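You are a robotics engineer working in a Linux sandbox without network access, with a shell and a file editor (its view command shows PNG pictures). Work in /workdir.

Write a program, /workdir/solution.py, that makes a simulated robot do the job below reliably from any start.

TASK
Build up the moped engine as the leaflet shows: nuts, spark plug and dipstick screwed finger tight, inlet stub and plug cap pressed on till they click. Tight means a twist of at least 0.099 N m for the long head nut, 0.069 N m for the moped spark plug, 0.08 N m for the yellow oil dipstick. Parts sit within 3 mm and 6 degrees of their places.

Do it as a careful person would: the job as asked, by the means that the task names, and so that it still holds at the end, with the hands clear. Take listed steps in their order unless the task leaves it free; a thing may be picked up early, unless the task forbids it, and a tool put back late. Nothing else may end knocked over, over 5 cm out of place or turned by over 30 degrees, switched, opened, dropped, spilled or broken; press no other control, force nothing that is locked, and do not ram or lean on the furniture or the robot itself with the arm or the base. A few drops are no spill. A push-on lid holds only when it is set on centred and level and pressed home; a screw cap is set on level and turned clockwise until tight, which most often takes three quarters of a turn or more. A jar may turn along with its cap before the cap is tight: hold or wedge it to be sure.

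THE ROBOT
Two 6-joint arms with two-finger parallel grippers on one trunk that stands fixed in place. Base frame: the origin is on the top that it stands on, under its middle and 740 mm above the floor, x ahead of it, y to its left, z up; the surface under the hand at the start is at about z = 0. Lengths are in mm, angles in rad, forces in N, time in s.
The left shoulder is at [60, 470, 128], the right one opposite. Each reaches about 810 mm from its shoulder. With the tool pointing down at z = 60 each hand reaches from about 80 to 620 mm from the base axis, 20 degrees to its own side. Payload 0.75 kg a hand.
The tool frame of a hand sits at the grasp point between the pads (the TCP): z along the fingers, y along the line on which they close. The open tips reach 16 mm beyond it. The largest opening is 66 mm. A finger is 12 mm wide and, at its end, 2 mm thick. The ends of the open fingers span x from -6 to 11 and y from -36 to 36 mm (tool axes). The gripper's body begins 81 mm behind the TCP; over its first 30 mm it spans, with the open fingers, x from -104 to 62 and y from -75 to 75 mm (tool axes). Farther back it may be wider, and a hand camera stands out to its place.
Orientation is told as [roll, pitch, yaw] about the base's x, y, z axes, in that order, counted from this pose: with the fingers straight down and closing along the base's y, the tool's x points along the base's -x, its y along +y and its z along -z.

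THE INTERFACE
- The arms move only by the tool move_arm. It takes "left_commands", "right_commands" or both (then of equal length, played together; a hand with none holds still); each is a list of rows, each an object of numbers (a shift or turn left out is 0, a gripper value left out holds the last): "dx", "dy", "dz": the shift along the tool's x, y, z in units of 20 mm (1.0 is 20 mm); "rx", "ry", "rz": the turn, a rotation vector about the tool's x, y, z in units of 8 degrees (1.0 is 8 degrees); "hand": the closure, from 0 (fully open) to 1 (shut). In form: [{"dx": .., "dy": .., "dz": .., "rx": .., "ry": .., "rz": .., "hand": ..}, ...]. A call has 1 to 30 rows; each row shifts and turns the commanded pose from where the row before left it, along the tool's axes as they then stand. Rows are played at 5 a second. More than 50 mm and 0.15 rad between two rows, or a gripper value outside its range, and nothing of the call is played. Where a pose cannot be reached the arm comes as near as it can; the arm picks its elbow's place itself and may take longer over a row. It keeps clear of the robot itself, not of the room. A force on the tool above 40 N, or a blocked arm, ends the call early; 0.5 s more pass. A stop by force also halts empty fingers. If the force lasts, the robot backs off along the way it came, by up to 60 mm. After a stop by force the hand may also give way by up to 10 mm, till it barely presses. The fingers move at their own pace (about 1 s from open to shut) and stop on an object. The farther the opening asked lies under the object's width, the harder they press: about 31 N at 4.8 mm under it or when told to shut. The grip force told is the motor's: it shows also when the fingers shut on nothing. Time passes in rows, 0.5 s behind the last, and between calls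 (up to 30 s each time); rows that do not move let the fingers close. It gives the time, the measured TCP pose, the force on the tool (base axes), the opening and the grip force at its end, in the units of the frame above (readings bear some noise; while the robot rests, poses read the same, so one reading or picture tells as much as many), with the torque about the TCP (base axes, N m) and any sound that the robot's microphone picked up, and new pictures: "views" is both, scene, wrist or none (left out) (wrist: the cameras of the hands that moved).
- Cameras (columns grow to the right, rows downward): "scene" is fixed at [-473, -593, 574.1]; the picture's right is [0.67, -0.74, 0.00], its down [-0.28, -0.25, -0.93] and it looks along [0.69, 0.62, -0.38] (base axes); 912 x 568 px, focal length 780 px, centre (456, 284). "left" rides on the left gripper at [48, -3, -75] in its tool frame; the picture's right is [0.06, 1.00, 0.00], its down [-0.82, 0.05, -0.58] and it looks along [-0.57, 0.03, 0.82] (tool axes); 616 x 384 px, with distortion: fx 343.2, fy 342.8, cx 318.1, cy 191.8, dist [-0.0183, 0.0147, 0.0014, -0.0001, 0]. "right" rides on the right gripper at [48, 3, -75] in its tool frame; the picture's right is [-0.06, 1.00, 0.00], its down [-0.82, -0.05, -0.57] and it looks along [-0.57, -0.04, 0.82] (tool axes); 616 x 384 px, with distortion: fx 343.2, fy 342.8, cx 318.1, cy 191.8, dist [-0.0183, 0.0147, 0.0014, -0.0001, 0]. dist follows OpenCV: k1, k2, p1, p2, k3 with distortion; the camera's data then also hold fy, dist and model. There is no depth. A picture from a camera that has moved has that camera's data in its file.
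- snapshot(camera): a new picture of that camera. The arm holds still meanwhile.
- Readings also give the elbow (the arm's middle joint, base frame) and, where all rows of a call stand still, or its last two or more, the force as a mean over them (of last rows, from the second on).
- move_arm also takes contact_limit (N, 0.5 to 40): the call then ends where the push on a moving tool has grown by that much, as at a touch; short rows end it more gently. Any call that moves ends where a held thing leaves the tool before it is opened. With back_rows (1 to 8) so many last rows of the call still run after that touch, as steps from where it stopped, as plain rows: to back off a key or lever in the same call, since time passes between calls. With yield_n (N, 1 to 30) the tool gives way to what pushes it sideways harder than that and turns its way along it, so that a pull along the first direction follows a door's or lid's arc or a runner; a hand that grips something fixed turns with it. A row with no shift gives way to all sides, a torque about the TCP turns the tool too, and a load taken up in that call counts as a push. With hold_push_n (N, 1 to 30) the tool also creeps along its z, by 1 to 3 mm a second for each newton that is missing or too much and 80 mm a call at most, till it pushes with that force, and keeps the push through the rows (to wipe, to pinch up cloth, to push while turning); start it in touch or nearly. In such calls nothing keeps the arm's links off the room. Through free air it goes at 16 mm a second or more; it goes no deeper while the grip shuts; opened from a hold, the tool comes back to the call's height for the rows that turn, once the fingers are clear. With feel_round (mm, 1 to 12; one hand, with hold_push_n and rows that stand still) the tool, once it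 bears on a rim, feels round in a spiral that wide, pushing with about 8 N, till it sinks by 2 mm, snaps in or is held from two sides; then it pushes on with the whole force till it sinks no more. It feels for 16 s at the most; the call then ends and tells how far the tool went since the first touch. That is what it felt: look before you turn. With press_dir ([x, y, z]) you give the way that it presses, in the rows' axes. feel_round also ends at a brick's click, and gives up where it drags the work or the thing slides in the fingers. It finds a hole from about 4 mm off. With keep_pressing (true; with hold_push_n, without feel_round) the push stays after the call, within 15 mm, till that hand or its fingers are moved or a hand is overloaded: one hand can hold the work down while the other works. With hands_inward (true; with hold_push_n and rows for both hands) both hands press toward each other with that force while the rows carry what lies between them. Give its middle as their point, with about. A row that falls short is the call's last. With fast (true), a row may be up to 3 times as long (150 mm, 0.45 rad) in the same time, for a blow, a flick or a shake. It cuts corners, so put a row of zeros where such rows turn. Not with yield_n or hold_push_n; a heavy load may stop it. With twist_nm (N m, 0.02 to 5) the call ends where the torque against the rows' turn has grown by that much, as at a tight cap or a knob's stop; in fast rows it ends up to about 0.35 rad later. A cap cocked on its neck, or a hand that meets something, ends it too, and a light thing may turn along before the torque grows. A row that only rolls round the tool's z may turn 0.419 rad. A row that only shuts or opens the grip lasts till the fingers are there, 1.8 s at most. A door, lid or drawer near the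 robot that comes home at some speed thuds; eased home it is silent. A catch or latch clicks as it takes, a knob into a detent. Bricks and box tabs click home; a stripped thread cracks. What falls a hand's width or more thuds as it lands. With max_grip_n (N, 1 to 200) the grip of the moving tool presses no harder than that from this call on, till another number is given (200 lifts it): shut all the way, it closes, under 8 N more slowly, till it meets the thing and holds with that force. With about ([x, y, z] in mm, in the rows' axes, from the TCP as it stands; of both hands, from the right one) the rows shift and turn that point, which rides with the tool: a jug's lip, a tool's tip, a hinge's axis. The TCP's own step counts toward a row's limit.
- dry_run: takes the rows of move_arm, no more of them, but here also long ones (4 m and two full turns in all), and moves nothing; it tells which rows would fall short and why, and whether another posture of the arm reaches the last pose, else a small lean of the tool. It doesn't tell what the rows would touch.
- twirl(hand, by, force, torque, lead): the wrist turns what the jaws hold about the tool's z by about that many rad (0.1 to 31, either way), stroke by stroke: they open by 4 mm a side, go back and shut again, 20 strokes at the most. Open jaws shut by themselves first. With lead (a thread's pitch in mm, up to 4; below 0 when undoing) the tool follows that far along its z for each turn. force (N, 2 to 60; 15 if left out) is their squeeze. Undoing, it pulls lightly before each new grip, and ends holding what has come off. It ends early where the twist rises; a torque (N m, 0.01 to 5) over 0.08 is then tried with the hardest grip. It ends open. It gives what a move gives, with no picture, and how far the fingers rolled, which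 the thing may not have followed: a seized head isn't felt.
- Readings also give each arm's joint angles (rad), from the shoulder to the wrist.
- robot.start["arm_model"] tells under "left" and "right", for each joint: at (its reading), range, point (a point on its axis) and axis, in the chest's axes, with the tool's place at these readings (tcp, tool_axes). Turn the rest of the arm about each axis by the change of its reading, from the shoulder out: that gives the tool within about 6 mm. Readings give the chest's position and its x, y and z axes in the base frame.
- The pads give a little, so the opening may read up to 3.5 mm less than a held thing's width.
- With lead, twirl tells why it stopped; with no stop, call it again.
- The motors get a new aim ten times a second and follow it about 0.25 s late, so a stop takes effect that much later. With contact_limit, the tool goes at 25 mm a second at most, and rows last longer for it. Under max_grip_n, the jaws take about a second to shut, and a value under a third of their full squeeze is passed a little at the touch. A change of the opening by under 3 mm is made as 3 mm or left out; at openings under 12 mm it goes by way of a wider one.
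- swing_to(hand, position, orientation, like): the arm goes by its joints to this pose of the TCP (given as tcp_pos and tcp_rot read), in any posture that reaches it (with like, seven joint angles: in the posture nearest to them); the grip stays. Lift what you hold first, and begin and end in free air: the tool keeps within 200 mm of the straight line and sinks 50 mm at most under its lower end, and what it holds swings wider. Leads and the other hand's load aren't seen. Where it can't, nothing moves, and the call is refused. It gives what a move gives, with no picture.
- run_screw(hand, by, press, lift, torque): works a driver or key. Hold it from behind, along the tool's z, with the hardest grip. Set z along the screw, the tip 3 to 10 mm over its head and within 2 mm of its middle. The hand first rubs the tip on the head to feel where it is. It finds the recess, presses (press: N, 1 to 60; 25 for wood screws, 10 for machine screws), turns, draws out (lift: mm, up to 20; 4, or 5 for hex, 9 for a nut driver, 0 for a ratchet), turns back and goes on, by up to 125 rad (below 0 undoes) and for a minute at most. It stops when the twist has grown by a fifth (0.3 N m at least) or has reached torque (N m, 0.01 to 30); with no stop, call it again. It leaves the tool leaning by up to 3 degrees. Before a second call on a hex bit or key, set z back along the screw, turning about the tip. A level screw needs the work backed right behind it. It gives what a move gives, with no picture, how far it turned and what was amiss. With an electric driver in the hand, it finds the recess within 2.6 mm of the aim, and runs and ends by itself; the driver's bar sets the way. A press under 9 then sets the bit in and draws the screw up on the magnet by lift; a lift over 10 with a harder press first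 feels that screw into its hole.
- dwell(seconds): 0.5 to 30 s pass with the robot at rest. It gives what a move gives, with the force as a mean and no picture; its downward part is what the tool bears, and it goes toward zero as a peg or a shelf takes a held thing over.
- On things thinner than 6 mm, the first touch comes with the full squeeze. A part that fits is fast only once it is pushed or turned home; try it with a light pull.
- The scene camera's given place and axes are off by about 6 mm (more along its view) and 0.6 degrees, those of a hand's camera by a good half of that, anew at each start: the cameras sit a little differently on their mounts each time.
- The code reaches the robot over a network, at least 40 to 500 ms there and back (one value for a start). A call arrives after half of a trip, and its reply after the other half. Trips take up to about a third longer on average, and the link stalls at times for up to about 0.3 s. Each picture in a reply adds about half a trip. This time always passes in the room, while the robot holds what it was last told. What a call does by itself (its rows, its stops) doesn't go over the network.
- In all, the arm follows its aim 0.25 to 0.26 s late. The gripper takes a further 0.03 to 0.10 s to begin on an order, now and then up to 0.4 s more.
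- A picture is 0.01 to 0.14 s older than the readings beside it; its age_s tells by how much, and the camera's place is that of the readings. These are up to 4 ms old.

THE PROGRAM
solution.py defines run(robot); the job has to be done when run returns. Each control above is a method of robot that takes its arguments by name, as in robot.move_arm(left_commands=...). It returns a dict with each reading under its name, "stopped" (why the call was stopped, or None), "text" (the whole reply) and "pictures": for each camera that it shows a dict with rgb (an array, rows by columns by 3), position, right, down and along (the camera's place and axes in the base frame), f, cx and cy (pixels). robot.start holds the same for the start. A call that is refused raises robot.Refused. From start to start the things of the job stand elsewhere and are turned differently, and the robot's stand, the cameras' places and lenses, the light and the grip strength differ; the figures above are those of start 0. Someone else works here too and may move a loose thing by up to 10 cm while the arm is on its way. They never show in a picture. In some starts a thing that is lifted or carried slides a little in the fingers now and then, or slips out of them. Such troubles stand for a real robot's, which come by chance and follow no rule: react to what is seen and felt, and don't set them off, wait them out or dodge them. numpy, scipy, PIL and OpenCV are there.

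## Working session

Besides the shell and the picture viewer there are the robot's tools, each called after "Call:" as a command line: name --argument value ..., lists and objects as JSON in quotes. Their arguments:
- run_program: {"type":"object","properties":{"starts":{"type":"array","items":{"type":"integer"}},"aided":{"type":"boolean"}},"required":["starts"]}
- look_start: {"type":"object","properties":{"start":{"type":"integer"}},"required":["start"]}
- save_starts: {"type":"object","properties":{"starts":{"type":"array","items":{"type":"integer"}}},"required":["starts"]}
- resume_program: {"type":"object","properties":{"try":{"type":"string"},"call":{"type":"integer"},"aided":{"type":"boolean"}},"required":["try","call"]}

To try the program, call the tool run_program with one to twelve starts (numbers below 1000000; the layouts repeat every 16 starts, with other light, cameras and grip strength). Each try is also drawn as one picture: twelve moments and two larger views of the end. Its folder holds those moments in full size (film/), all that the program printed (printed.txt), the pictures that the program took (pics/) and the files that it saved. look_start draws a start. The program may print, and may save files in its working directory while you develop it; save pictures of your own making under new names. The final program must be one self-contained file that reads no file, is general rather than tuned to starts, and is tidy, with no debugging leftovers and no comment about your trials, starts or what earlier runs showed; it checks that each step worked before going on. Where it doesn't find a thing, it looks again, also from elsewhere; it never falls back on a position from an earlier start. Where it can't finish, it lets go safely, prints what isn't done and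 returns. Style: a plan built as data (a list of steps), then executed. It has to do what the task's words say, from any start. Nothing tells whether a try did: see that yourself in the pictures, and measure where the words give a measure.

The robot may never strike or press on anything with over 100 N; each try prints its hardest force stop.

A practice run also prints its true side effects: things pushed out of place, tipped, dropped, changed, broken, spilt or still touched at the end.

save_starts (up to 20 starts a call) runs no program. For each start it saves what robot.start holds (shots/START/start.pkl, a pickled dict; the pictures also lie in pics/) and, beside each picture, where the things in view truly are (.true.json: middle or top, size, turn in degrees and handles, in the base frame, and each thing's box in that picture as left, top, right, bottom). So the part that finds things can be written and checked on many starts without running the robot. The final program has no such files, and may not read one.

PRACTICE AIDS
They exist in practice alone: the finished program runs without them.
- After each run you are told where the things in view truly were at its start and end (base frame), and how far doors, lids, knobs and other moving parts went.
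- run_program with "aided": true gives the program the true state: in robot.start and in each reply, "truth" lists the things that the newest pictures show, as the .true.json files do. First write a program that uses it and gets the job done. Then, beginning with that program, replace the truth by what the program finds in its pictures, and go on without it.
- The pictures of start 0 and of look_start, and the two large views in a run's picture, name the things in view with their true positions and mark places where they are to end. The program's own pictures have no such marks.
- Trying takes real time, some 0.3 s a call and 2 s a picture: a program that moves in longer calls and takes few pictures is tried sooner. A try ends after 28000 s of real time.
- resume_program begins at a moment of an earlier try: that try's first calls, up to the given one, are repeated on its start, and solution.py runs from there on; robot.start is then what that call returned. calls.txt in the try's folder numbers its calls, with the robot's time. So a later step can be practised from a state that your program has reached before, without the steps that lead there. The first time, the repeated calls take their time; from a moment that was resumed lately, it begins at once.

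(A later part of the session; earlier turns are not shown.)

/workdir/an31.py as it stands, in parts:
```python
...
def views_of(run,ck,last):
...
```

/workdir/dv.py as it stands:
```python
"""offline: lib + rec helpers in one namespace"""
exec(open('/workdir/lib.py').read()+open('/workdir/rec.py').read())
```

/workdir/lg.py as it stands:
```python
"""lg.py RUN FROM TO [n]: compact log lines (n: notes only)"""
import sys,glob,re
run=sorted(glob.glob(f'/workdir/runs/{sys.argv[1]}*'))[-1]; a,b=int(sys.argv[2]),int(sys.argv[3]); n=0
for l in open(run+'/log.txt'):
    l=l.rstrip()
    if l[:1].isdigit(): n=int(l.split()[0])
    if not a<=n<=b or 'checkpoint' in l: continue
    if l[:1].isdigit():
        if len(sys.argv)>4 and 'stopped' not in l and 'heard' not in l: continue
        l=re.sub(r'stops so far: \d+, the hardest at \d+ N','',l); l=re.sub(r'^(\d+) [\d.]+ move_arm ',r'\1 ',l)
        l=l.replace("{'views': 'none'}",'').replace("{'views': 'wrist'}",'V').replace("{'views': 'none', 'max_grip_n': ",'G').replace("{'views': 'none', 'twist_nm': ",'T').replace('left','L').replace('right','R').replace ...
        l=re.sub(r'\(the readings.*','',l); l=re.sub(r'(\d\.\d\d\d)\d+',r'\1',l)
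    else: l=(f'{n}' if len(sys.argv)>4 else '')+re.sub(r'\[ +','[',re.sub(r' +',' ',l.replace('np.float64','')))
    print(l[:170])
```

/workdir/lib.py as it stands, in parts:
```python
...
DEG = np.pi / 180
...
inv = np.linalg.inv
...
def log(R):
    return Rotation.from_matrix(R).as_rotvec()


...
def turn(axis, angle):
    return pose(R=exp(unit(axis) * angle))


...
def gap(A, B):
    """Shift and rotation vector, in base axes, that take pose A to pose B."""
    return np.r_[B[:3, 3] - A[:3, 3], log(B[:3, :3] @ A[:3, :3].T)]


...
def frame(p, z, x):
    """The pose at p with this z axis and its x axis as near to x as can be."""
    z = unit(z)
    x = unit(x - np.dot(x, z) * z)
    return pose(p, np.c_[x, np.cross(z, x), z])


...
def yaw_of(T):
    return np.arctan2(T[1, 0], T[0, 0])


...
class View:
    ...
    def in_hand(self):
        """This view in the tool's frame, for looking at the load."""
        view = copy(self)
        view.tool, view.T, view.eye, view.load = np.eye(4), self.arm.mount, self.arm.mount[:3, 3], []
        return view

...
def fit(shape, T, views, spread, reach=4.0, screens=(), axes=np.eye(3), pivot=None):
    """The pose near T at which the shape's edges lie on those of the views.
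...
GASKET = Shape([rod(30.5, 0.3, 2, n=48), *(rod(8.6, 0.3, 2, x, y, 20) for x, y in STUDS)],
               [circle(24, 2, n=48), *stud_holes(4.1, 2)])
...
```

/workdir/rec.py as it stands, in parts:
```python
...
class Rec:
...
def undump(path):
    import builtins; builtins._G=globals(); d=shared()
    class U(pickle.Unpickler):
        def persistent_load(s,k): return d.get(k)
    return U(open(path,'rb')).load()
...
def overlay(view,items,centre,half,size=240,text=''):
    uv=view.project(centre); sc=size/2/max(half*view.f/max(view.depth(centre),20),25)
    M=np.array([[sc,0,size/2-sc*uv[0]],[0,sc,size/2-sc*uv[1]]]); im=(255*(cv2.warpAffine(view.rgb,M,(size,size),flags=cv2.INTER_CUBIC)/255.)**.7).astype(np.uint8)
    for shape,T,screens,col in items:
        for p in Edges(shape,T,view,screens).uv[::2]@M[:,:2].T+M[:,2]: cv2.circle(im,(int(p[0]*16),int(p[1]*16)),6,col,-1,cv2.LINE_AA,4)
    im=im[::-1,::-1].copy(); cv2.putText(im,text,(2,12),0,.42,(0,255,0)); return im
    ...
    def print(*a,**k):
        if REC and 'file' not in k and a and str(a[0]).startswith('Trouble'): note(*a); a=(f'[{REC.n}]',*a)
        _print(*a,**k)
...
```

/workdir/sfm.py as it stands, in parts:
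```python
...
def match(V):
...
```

```bash
cd /workdir && python3 lg.py 036_start13 44 75 | cut -c1-170 | grep -v "^[0-9]* R "; echo ...; python3 lg.py 036_start13 300 328 | cut -c1-170 | grep -v "^[0-9]* R " | tail -22; echo; python3 lg.py 036_start8 255 271 | cut -c1-170 | grep -v "^[0-9]* R " | tail -18
```

```text
45 L 18 V [267.6 178.4 255.1] [1.5 -2.9 1.9] [-0.01 0.01 0.04] 60.8 15.5
 # fit line_up moved [-0.1 -0.5 0.5] [0.2 -0.2 -0.1] q0.64 n943
47 L 21 V [295.0 98.8 235.9] [1.9 -3.2 2.2] [0.04 -0.01 -0.07] 60.8 15.3
 # held moved [-0.1 -0.1 0.6] [0.3 0.1 -1.7] off plan [-1.5 -0.5 0.5] [0.4 -0.4 -1.6] q0.40
 # witness [219, 223] sees [0.3 0.6 0.6] [1.1 0.3 0.1] off plan [-1.2 0.1 1.1] [1.5 -0.1 -1.6] q0.31
55 L 3  [295.0 98.5 227.5] [1.3 -3.0 0.9] [0.08 0.01 0.03] 60.8 14.9
56 L 2  [295.6 98.4 226.6] [1.1 -2.1 -0.6] [-0.03 -0.05 0.07] 60.8 15.2
57 L 7 V [296.0 98.5 226.2] [3.6 -2.2 7.8] [0.03 0.14 -0.06] 60.8 15.1
 # held moved [-0. 0. 0.1] [-0.1 0.6 0.1] off plan [-1.5 -0.5 0.6] [0.3 0.2 -1.5] q0.40
58 L 13 V [295.9 98.4 225.9] [1.1 -3.0 3.6] [0.04 -0.1 0.04] 60.8 15.1
 # held moved [0. 0. -0.2] [0.2 0.4 0.1] off plan [-1.5 -0.4 0.4] [0.5 0.6 -1.4] q0.40
 # witness [219, 222] sees [0.1 0.6 0.4] [1.2 0.5 0. ] off plan [-1.4 0.2 0.7] [1.8 1.1 -1.4] q0.31
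65 L 13 V [295.8 98.6 225.3] [0.5 -2.7 6.0] [0.06 0.01 0.07] 60.8 14.5
 # held moved [-0.1 0. -0.6] [-0.1 0. 0.4] off plan [-1.6 -0.4 -0.2] [0.4 0.6 -1. ] q0.41
 # enter TROUBLE the green base gasket does not go in
66 L 7 V [295.6 98.9 248.6] [-2.7 2.9 -3.1] [-0.03 -0.02 0.04] 60.8 14.9
 # held moved [-0. -0. -0.] [0. -0.2 0. ] off plan [-1.6 -0.5 -0.2] [0.4 0.4 -1. ] q0.41
68 L 9 V [210.3 99.8 240.9] [1.5 -4.5 1.2] [0.02 -0.04 -0.04] 60.8 15.0
70 L 18 V [268.0 180.5 252.4] [1.0 -2.3 0.6] [-0.01 -0.02 0.06] 60.8 14.7
 # fit line_up moved [0.4 -0.6 -0.4] [0.1 0. -0.5] q0.56 n959
72 L 20 V [294.7 99.1 233.7] [1.4 -3.0 2.0] [0.05 -0.01 0.01] 60.8 15.0
 # held moved [-0. -0. 0.] [-0. -0.1 -0. ] off plan [-1.6 -0.5 -0.2] [0.4 0.4 -1. ] q0.39
...
307 L 30  [327.8 433.8 51.4] [1.7 -0.1 1.1] [0.01 0.0 0.0] 61.1 16.3
308 L 3 V [327.6 433.9 51.2] [0.4 0.2 0.8] [0.02 0.06 -0.02] 61.1 16.3
 # held moved [-0. -0. -0.1] [-0. 0.2 0. ] off plan [-0.7 -0.4 0.7] [0.6 15.9 -0.2] q0.60
309 L 5  [330.5 433.2 39.9] [1.0 1.1 1.3] [0.02 0.06 -0.01] 61.1 16.1
310 L 2 G200} [330.6 432.7 39.4] [0.7 -0.9 0.3] [0.03 0.03 0.03] 66.0 0.1
311 L 5  [321.2 434.3 72.2] [0.4 0.8 -1.8] [-0.01 -0.02 0.03] 66.0 0.0
 # pick copper head gasket [325. 440. 25.] ((-0.0), 'left', 'z', -3, 'd', 4, 'open', 66, 'tilt', 0) 0.0s
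313 L 8 V [302.0 435.6 118.8] [0.0 0.9 -1.8] [-0.05 -0.07 0.01] 66.0 0.0
315 L 22 V [333.8 406.6 118.7] [-1.7 2.4 0.0] [-0.05 -0.01 -0.04] 66.0 0.0
 # sight copper head gasket 2 73.11842123340114 True [325. 440. 25.] -> [325.2 439.5 24.8] axis [0. 0. 1.]
 # pick copper head gasket [325. 440. 25.] ((-0.0), 'left', 'z', -3, 'd', 4, 'open', 66, 'tilt', 0) 0.0s
316 L 2 G200} [334.0 406.4 118.9] [-2.9 1.4 -0.6] [-0.03 -0.03 -0.04] 66.0 0.0
318 L 22 V [334.5 435.3 70.4] [1.1 0.4 0.2] [0.07 0.03 0.01] 66.0 0.1
319 L 4  [336.1 435.7 53.5] [1.6 -0.2 1.4] [0.03 0.06 0.05] 66.0 0.1
320 L 2  [334.8 435.7 51.5] [1.0 1.1 0.9] [-0.03 0.02 -0.01] 66.0 0.0
321 L 3  [335.3 436.2 37.7] [0.6 -0.2 0.7] [-0.05 0.06 0.04] 66.0 0.1
322 L 2 G18} [335.2 436.4 37.6] [1.7 0.0 4.2] [-0.14 0.05 -0.01] 61.1 16.5
323 L 7 V [335.2 437.1 71.0] [-0.5 -0.1 -1.8] [0.01 -0.02 0.0] 61.1 16.0
 # held moved [-0.1 -0.4 0.5] [0.1 -0.3 -0. ] off plan [0.3 -0.4 0.8] [0.1 -0.3 -0. ] q0.60
325 L 26 V [271.7 259.7 186.9] [-1.5 2.2 -1.8] [-0.03 -0.03 0.04] 26.4 0.2 stopped in row 10 (L hand): the held thing L the tool; the commanded pose is now the measured o
326 904.1 swing_to L 0 {'hand': 'L'} [272.5 258.8 186.8] [0.9 -0.4 1.5] [0.0 0.0 0.02] 1.6 0.0
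328 L 11  [274.7 398.9 288.3] [0.1 -1.4 -1.6] [-0.02 -0.04 -0.04] 0.0 21.9

 # witness NOTHING
 # entered [-0. -1.3 -7. ]
260 L 7 V [294.4 98.1 238.8] [-1.8 3.7 -1.4] [-0.07 0.02 -0.02] 60.6 32.6  head pan tilt: [0.059 1.103]
 # held moved [-1.8 0.7 0.1] [-0. -1.3 -0.9] off plan [-2.3 0.1 0.2] [0. 1. -0.4] q0.26
 # held moved [2. -0.6 0.4] [3.1 12.8 1.6] off plan [-0.3 -0.5 0.7] [3.1 13.8 1.2] q0.55
 # witness [220, 220] sees [3.5 1.2 0.2] [2.8 13.2 1.5] off plan [1.2 1.2 0.5] [2.8 14.3 1.1] q0.41 ADOPTED
268 L 30  [292.8 101.8 290.8] [-0.2 0.6 -1.7] [-0.03 0.03 0.03] 0.0 25.4 stopped in row 5 (L hand): the held thing L the tool; the commanded pose is now the measured one 
269 699.8 swing_to L 0 {'hand': 'L'} [292.6 102.0 290.9] [-0.4 0.4 -1.4] [-0.02 0.0 0.0] 0.0 26.0  head pan tilt: [0.059 1.103]
271 L 19  [273.7 400.9 290.7] [1.8 -1.2 1.5] [-0.01 0.03 -0.06] 0.0 25.6  head pan tilt: [0.059 1.103]
```

```bash
cd /workdir && for f in runs/0*/log.txt; do n=$(grep -c "left the tool" $f); [ $n -gt 0 ] && { echo -n "$f: "; grep "left the tool" $f | grep -v "#" | awk '{printf "%s@%ss(%s %s %s) ", $1,$2,$4,$5,$0~/hand/?"":""}'; echo; }; done; python3 - <<'E'
import glob,re,collections
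# biggest sudden changes in the hold per run
for p in sorted(glob.glob('/workdir/runs/03[2-6]_*/log.txt')):
    n=0; last=None; out=[]; kind=''
    for l in open(p):
        m=re.match(r'(\d+) (\S+) move_arm',l)
        if m: n=m[1]; t=m[2]
        if '# pick ' in l: kind=l.split('# pick ')[1].split(' [')[0]
        if 'left the tool' in l and not l.startswith('  #'): out.append(f'OUT {kind}@{n}')
        if 'ADOPTED' in l: out.append(f'{kind.split()[-1]}@{n}')
    print(p.split('/')[-2],t,' '.join(out))
E
```

```text
runs/026_start1/log.txt: 564@1409.2s(left 1 ) 575@1434.6s(left 5 ) 
runs/029_start4/log.txt: 157@438.5s(right 30 ) 
runs/032_start0/log.txt: 574@1478.7s(right 6 ) 721@1843.8s(right 3 ) 
runs/032_start2/log.txt: 266@672.5s(left 3 ) 385@987.3s(left 3 ) 
runs/032_start3/log.txt: 213@552.1s(right 16 ) 286@723.5s(right 3 ) 
runs/032_start4/log.txt: 215@530.7s(left 4 ) 251@634.1s(left 6 ) 
runs/032_start5/log.txt: 264@646.1s(right 4 ) 
runs/032_start6/log.txt: 444@1273.2s(left 4 ) 
runs/032_start7/log.txt: 325@934.4s(left 3 ) 429@1202.1s(left 3 ) 
runs/033_start3/log.txt: 259@730.2s(left 9 ) 
runs/035_start8/log.txt: 387@949.3s(left 8 ) 
runs/036_start13/log.txt: 325@903.2s(left 26 ) 
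runs/036_start8/log.txt: 268@699.0s(left 30 ) 
032_start0 1846.4 OUT green base gasket@574 OUT green base gasket@721
032_start1 914.2 
032_start2 1793.1 OUT green base gasket@266 OUT green base gasket@385
032_start3 995.9 OUT green base gasket@213 OUT green base gasket@286
032_start4 1420.8 OUT green base gasket@215 OUT green base gasket@251
032_start5 1836.0 OUT green base gasket@264
032_start6 1277.6 OUT green base gasket@444
032_start7 1517.5 OUT green base gasket@325 OUT green base gasket@429
033_start0 2496.2 stub@97 dipstick@168 washer@428 washer@432
033_start1 3377.4 washer@298 washer@302 washer@324 washer@352 washer@362 washer@420 washer@429 washer@447 washer@451 washer@475 washer@479 washer@499 washer@503 nut@990
033_start2 3934.2 washer@310 washer@337 washer@362 washer@428 washer@432 washer@457 washer@462 washer@487 washer@492 washer@553 washer@562 washer@583 washer@587 washer@593 washer@617 washer@622 washer@628 washer@646 washer@650 washer@671 washer@675 washer@700 cap@1349
033_start3 1600.8 dipstick@106 dipstick@122 gasket@258 OUT copper head gasket@259
033_start4 3465.9 dipstick@163 dipstick@179 washer@362 washer@387 washer@391 washer@411 washer@473 washer@478 washer@501 washer@505 washer@525 washer@529 washer@534 washer@592 washer@596 washer@601 washer@619 washer@645 washer@653
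033_start5 2694.7 stub@106 washer@418 washer@422
033_start6 2859.5 gasket@224 gasket@272 cap@987
033_start7 3492.2 washer@380 washer@403 washer@411 washer@429 washer@438 washer@456 washer@464 washer@482 washer@490
035_start10 509.8 
035_start11 3191.2 dipstick@217 washer@671
035_start12 487.4 
035_start13 896.0 gasket@293
035_start14 1144.9 block@123 stub@199 gasket@382 gasket@390 gasket@440
035_start15 944.2 stub@107 stub@147 gasket@306
035_start8 1222.9 gasket@344 gasket@352 gasket@366 OUT green base gasket@387
035_start9 635.8 block@67
036_start13 907.1 gasket@305 OUT copper head gasket@325
036_start14 549.1 gasket@189
036_start15 220.4 
036_start6 230.7 
036_start7 523.6 
036_start8 704.4 gasket@162 gasket@178 gasket@266 OUT copper head gasket@268
```

```bash
cd /workdir && cat > an46.py <<'E'
from an31 import *
ims=[]
for run,ck,ns in (('036_start13',None,(43,45,47)),('035_start8',315,(317,319,321))):
    ck=ck or [int(l.split()[0]) for l in open(f'runs/{run}/ck/list.txt') if 'brought' in l][0]
    held=undump(f'runs/{run}/ck/{ck}.pkl').arms['left'].held
    b,V=views_of(run,ck,ns[-1]); a=b.arms['left']
    for n in ns:
        if n not in V: n=max(k for k in V if k<n)
        v=V[n].in_hand(); ax=frame(Z,Y,held[:3,2])[:3,[1,2,0]]
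        R=[(fit(GASKET,held@turn(Z,s*DEG),[v],(1.5,.8,.4,.008,.012,.03),5.,axes=ax,pivot=Z*1.),s) for s in (0,3,-3,6,-6,9,-9)]
        print(run,n,[(s,round(r[1],2),round(yaw_of(inv(held)@r[0])/DEG,1)) for r,s in R])
        T=max(R,key=lambda r:r[0][1])[0][0]; print(gap(held,T)[:3],gap(held,T)[3:]/DEG)
        ims.append(overlay(v,[(GASKET,held,(),(255,0,255))],held[:3,3],50,size=420,text=str(n)))
cv2.imwrite('/tmp/m.png',np.vstack([np.hstack(ims[:3]),np.hstack(ims[3:])])[:,:,::-1])
E
OMP_NUM_THREADS=1 python3 an46.py | sed 's/np.float64//g'
```

```text
036_start13 43 [(0, (0.41), (1.7)), (3, (0.4), (1.9)), (-3, (0.59), (-5.3)), (6, (0.39), (6.1)), (-6, (0.59), (-5.3)), (9, (0.38), (9.2)), (-9, (0.38), (-8.6))]
[-0.25 -0.04  0.76] [0.9  0.03 5.29]
036_start13 45 [(0, (0.43), (1.9)), (3, (0.43), (2.0)), (-3, (0.58), (-5.2)), (6, (0.39), (5.6)), (-6, (0.59), (-5.2)), (9, (0.4), (9.6)), (-9, (0.4), (-9.4))]
[-0.19 -0.04  0.71] [ 0.78 -0.05  5.2 ]
036_start13 47 [(0, (0.4), (1.8)), (3, (0.4), (2.1)), (-3, (0.58), (-5.2)), (6, (0.38), (6.4)), (-6, (0.58), (-5.3)), (9, (0.39), (9.0)), (-9, (0.58), (-5.3))]
[-0.22 -0.04  0.73] [0.88 0.08 5.31]
035_start8 317 [(0, (0.35), (-1.0)), (3, (0.38), (2.8)), (-3, (0.59), (-4.4)), (6, (0.35), (6.1)), (-6, (0.59), (-4.4)), (9, (0.36), (9.3)), (-9, (0.4), (-11.1))]
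[-0.32 -0.01  0.51] [0.59 0.03 4.38]
035_start8 319 [(0, (0.4), (2.6)), (3, (0.4), (2.9)), (-3, (0.59), (-4.3)), (6, (0.39), (5.6)), (-6, (0.6), (-4.3)), (9, (0.38), (9.2)), (-9, (0.43), (-11.2))]
[-0.29 -0.02  0.48] [0.44 0.03 4.29]
035_start8 321 [(0, (0.37), (2.5)), (3, (0.37), (2.8)), (-3, (0.58), (-4.4)), (6, (0.34), (5.4)), (-6, (0.58), (-4.4)), (9, (0.33), (8.5)), (-9, (0.39), (-11.1))]
[-0.3   0.01  0.47] [0.58 0.15 4.39]
```

View /tmp/m.png

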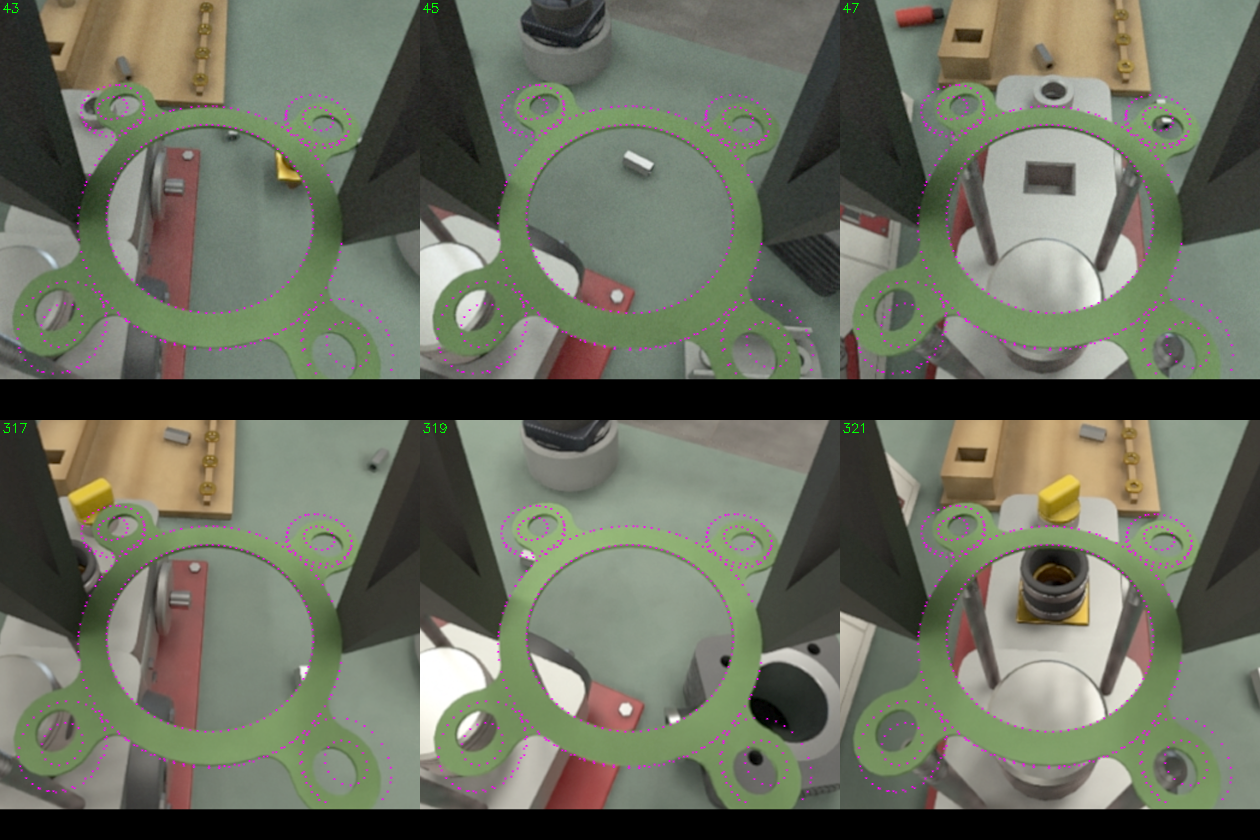

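```bash
cd /workdir && ls && wc -l src/*
```

```text
KEEP
RESUME
__pycache__
an1.py
an10.py
an11.py
an12.py
an13.py
an14.py
an15.py
an16.py
an17.py
an18.py
an19.py
an2.py
an20.py
an21.py
an22.py
an23.py
an24.py
an25.py
an26.py
an27.py
an3.py
an30.py
an31.py
an32.py
an33.py
an34.py
an35.py
an36.py
an37.py
an38.py
an39.py
an4.py
an40.py
an41.py
an42.py
an43.py
an44.py
an45.py
an46.py
an5.py
an6.py
an7.py
an8.py
an9.py
build.py
dbg.py
dev.py
dv.py
ed1.py
ed2.py
ed3.py
exp
lg.py
lib.py
mont.py
off.py
pics
pv.py
rec.py
runs
sfm.py
shots
show.py
solution.py
src
src_bak_ctx10
src_bak_ctx8
src_bak_ctx9
start0
sub.py
   146 src/10_geom.py
   103 src/15_shape.py
   176 src/20_view.py
   293 src/30_arm.py
    86 src/40_calib.py
    87 src/50_parts.py
   221 src/55_find.py
   123 src/60_room.py
   115 src/65_grips.py
    30 src/68_plan.py
   120 src/70_choice.py
   174 src/75_bench.py
   211 src/80_hands.py
   216 src/85_mount.py
    82 src/90_run.py
  2183 total
```

```bash
cd /workdir && cat src/80_hands.py
```

```text
# --------------------------------------------------- taking and passing parts

def spins(kind):
    """Turns about its axis by which a part may have rolled in the fingers."""
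    return [turn(Z, spin * DEG) for spin in ((0, 20, -20) if kind.small and kind.turns else (0,))]


def hold_axes(arm):
    """In the tool's frame: the way across the load, the way that the fingers close, and the load's axis."""
    return frame(Z, Y, arm.grasped[:3, 2])[:3, [1, 2, 0]]


def differs(arm, held, distance, angle):
    """Tells whether the load sits off that pose in the fingers by more than this distance or tilt."""
    return norm(apply(arm.held, arm.grip.at) - apply(held, arm.grip.at)) > distance or \
        angle_between(arm.held[:3, 2], held[:3, 2]) > angle


def refit_held(arm, slide=0.4):
    """Finds from the arm's last picture how its load sits in the fingers, and tells how well that fits."""
    kind, views = arm.load.kind, [arm.view.in_hand()]
    spread = (1.5, 0.8, slide, 0.008, 0.012, 0.2 if kind.small and kind.turns else 0.02)
    T, quality, _ = max((fit(kind.shape, arm.grasped @ spin, views, spread, 5.0, axes=hold_axes(arm), pivot=arm.grip.at)
                         for spin in spins(kind)), key=lambda result: result[1])
    if kind.turns == 6:
        T = T @ turn(Z, -round(yaw_of(inv(arm.grasped) @ T) * 3 / np.pi) * np.pi / 3)
    arm.held, arm.load.T, arm.match = T, arm.tool @ T, quality
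    return quality


def witness(bench, arm):
    """Has the other hand look at the load from the side, which shows if it has slid or tilted in the fingers."""
    part, helper, pivot, grasped = arm.load, arm.other, pose(arm.grip.at), arm.grasped
    poses = []
    for yaw, pitch, distance in product(np.radians(range(0, 360, 20)), np.radians((-35, -20, 0)), (170, 220, 280, 350)):
        outlook = tool_at(part.middle, yaw, pitch) @ pose(-helper.mount[:3, 3] - unit((-0.8, 0, 1)) * distance)
        side = unit(apply(outlook, helper.mount[:3, 3]) - part.middle)
        if abs(side @ arm.tool[:3, 1]) > 0.45 and side @ unit(SHOULDER[helper.hand] - part.middle) > 0.15:
            poses.append(outlook)
    views = bench.look_from(helper, poses, part.kind.shape, part.T, part)
    tool, spread = arm.tool, (2, 1.2, 2, 0.02, 0.1, 0.2 if part.kind.small and part.kind.turns else 0.02)
    screens = bench.screens(helper, part) + [(finger_shape(round(arm.width)), tool, 1.2)]

    def refit(x=0.0, z=0.0, tilt=0.0):
        start = tool @ nudge(arm.held @ pivot, np.array([x, 0, z, 0, tilt, 0])) @ inv(pivot)
        return fit(part.kind.shape, start, views, spread, 4.0, screens, tool[:3, :3] @ hold_axes(arm), arm.grip.at)

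    if views:
        stayed = best_fit(part.kind, [refit()], views, screens)
        starts = product((-4, 0, 4), (-4, 0, 4), (-0.5, -0.25, 0, 0.25, 0.5))
        slid = best_fit(part.kind, [refit(*start) for start in starts], views, screens)
        T, merit = slid if slid[1] > stayed[1] + 0.05 else stayed
        if merit > 0.8 * CREDIBLE and differs(arm, inv(tool) @ T, 3.2, 3.5 * DEG):
            before, arm.grasped = arm.match, inv(tool) @ T
            if refit_held(arm, slide=1.2) > before - 0.04:
                arm.grasped = arm.held
            else:
                arm.grasped = grasped
                refit_held(arm)
    bench.retire(helper)


def check_hold(bench, arm, closely=False):
    """Finds how the load sits in the fingers; the other hand helps where the arm's own picture leaves doubt."""
    before = arm.match
    if refit_held(arm) < max(0.8 * before, 0.4) or closely:
        witness(bench, arm)


def askew(arm, distance, angle):
    return differs(arm, inv(arm.grip.T), distance, angle)


def close_on(arm, part, T, grip):
    """Goes in to a part at pose T, shuts the fingers on it, and gives its pose in the hand."""
    goal = T @ grip.T
    arm.go(goal @ shift(z=-grip.depth - 10))
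    arm.settle(goal @ shift(z=-grip.depth - 10), 1.2)
    arm.go(goal, free=False)
    opening, on_table = arm.opening, apply(goal, Z * TIP)[2] < -1
    if apply(inv(goal), arm.tool[:3, 3])[2] > -4 - 3 * (grip.waist.z < 0):
        arm.set_fingers(0, HOLDS[part.kind].squeeze)
        if grip.width - 7 < arm.width < grip.width + 2.5:
            pivot, planned = pose(grip.at), inv(grip.T)
            off = gap(planned @ pivot, inv(arm.tool) @ T @ pivot) * (1, 0, 1, 0, 1, 0)
            if on_table and grip.waist.z < 0:
                off[2] = -grip.waist.z
            return nudge(planned @ pivot, off) @ inv(pivot)
        arm.set_fingers(opening)
    arm.go(goal @ shift(z=-STANDOFF), free=False)
    raise Trouble(f"the fingers missed the {part.kind.name}")


def let_go(arm, back=STANDOFF, margin=5):
    """Opens the fingers a little and draws them off the load."""
    tool = arm.tool
    arm.release()
    arm.set_fingers(max(arm.width, arm.grip.width) + 2 * margin)
    arm.go(tool @ shift(z=-back), free=False)


def last_look(bench, arm, part, T, grip, spread):
    """Goes to where the hand sets in for a grip on a part at T, and gives the part's pose as seen from there."""
    bench.travel(arm, T @ grip.T @ shift(z=-STANDOFF), look=True)
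    screens, held = bench.screens(arm, part), arm.other.load is part
    seen, quality, _ = max((fit(part.kind.shape, T @ spin, [arm.view], spread, 5.0, screens, T[:3, :3] if held else np.eye(3))
                            for spin in spins(part.kind)[:3 if held else 1]), key=lambda result: result[1])
    if quality < CREDIBLE:
        raise Trouble(f"the {part.kind.name} is not where it was")
    return spun_like(part.kind, seen, T)


def take(bench, arm, part, grip, opening):
    """Picks up a loose part."""
    bench.retire(arm.other)
    arm.set_fingers(opening)
    part.misses.append((arm, part.T @ grip.T))
    part.T = at_rest(part.kind, last_look(bench, arm, part, part.T, grip, (1.5, 1.5, 0.5, 0.02, 0.02, 0.04)))
    on_engine = part.middle[2] > 90
    if part.kind.small or not on_engine:
        part.picked = part.T
    arm.hold(part, grip, close_on(arm, part, part.T, grip))
    part.misses = []
    arm.go(shift(z=STANDOFF) @ arm.tool if on_engine else arm.tool @ shift(z=-STANDOFF), look=True, free=False)
    refit_held(arm)


def hand_over(bench, giver, T, end, grip):
    """Passes the giver's load, held up at pose T, to the other hand."""
    taker, part = giver.other, giver.load
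    bench.travel(giver, T @ inv(giver.held), look=True)
    check_hold(bench, giver, closely=True)
    taker.set_fingers(grip.width + 12)
    seen = last_look(bench, taker, part, part.T @ end, grip, (1, 1, 1, 0.03, 0.03, 0.2))
    held = close_on(taker, part, seen, grip)
    let_go(giver, back=50)
    taker.hold(part, grip, held)
    bench.retire(giver)
    taker.look()
    refit_held(taker)


def come_down(bench, arm, goal):
    """Takes the load to a pose close over something, from above, and has a picture taken there."""
    above = [T for T in (shift(z=z) @ goal for z in (16, 8)) if comfort(arm, T) > -2][:1]
    arm.go(*route(arm, (above or [goal])[0], bench.space(arm), carried(arm)), *[goal] * len(above), look=True)


def park(bench, arm):
    """Leaves a small load on the table where both arms can get at it, and a large one where it was taken."""
    part, spot = arm.load, arm.load.picked
    if part.kind.small:
        upright = arm.grip.waist is HOLDS[part.kind].top and HOLDS[part.kind].stands
        spot = parking(arm, np.eye(4) if upright else part.picked, bench.space(arm))
    come_down(bench, arm, shift(z=12) @ spot @ inv(arm.held))
    check_hold(bench, arm)
    arm.go(shift(z=-0.5) @ spot @ inv(arm.held), pace=0.6, free=False)
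    let_go(arm)
    part.T = at_rest(part.kind, part.T)


def bare_space(bench):
    return Space(screens_of(thing for thing in bench.things if thing.mounted or thing.kind in (LEAFLET, STAND)))


def final_grips(bench, step):
    return {arm: mounting_grips(arm, step, bench.engine, bare_space(bench)) for arm in bench.arms.values()}


def pick_for(bench, part, final, shapes=()):
    """The best pick for a part among the other things and these further shapes, or None."""
    return None if part.lost else best_pick(part, final, Space([*screens_of(bench.others(part)), *shapes]), bare_space(bench))


def choose_part(bench, step):
    """The loose part of the step's kind that is best to get at."""
    parts, final = [thing for thing in bench.things if thing.kind is step.kind and not thing.mounted], final_grips(bench, step)
    return parts[0] if len(parts) == 1 else max(parts, key=lambda part: (pick_for(bench, part, final) or [-np.inf])[0])


def fetch(bench, part, final):
    """Finds a loose part and picks it up; gives the arm that has it."""
    pick = pick_for(bench, part, final)
    arm = pick[1] if pick else bench.nearest_arm(part.middle)
    bench.locate(arm, part)
    if part.kind is BARREL:
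        bench.orient(arm, part)
    pick = pick_for(bench, part, final)
    if pick is None:
        raise Trouble(f"no hand can get at the {part.kind.name}")
    _, arm, grip, opening, part.T = pick
    take(bench, arm, part, grip, opening)
    return arm


def bring(bench, step, part):
    """Gets the part into a hand that can mount it, and gives that arm."""
    final = final_grips(bench, step)
    for _ in range(5):
        arm = next((arm for arm in bench.arms.values() if arm.load), None) or fetch(bench, part, final)
        if arm.load is part and arm.grip in final[arm]:
            return arm
        place = arm.load is part and arm.grip.waist in HOLDS[step.kind].low and \
            meeting(arm, arm.other, step.kind, arm.held, arm.grip.width, final[arm.other], Space(screens_of(bench.others(part))))
        if place:
            hand_over(bench, arm, *place)
        else:
            park(bench, arm)
    raise Trouble(f"the {step.kind.name} does not get into the right hand")
```

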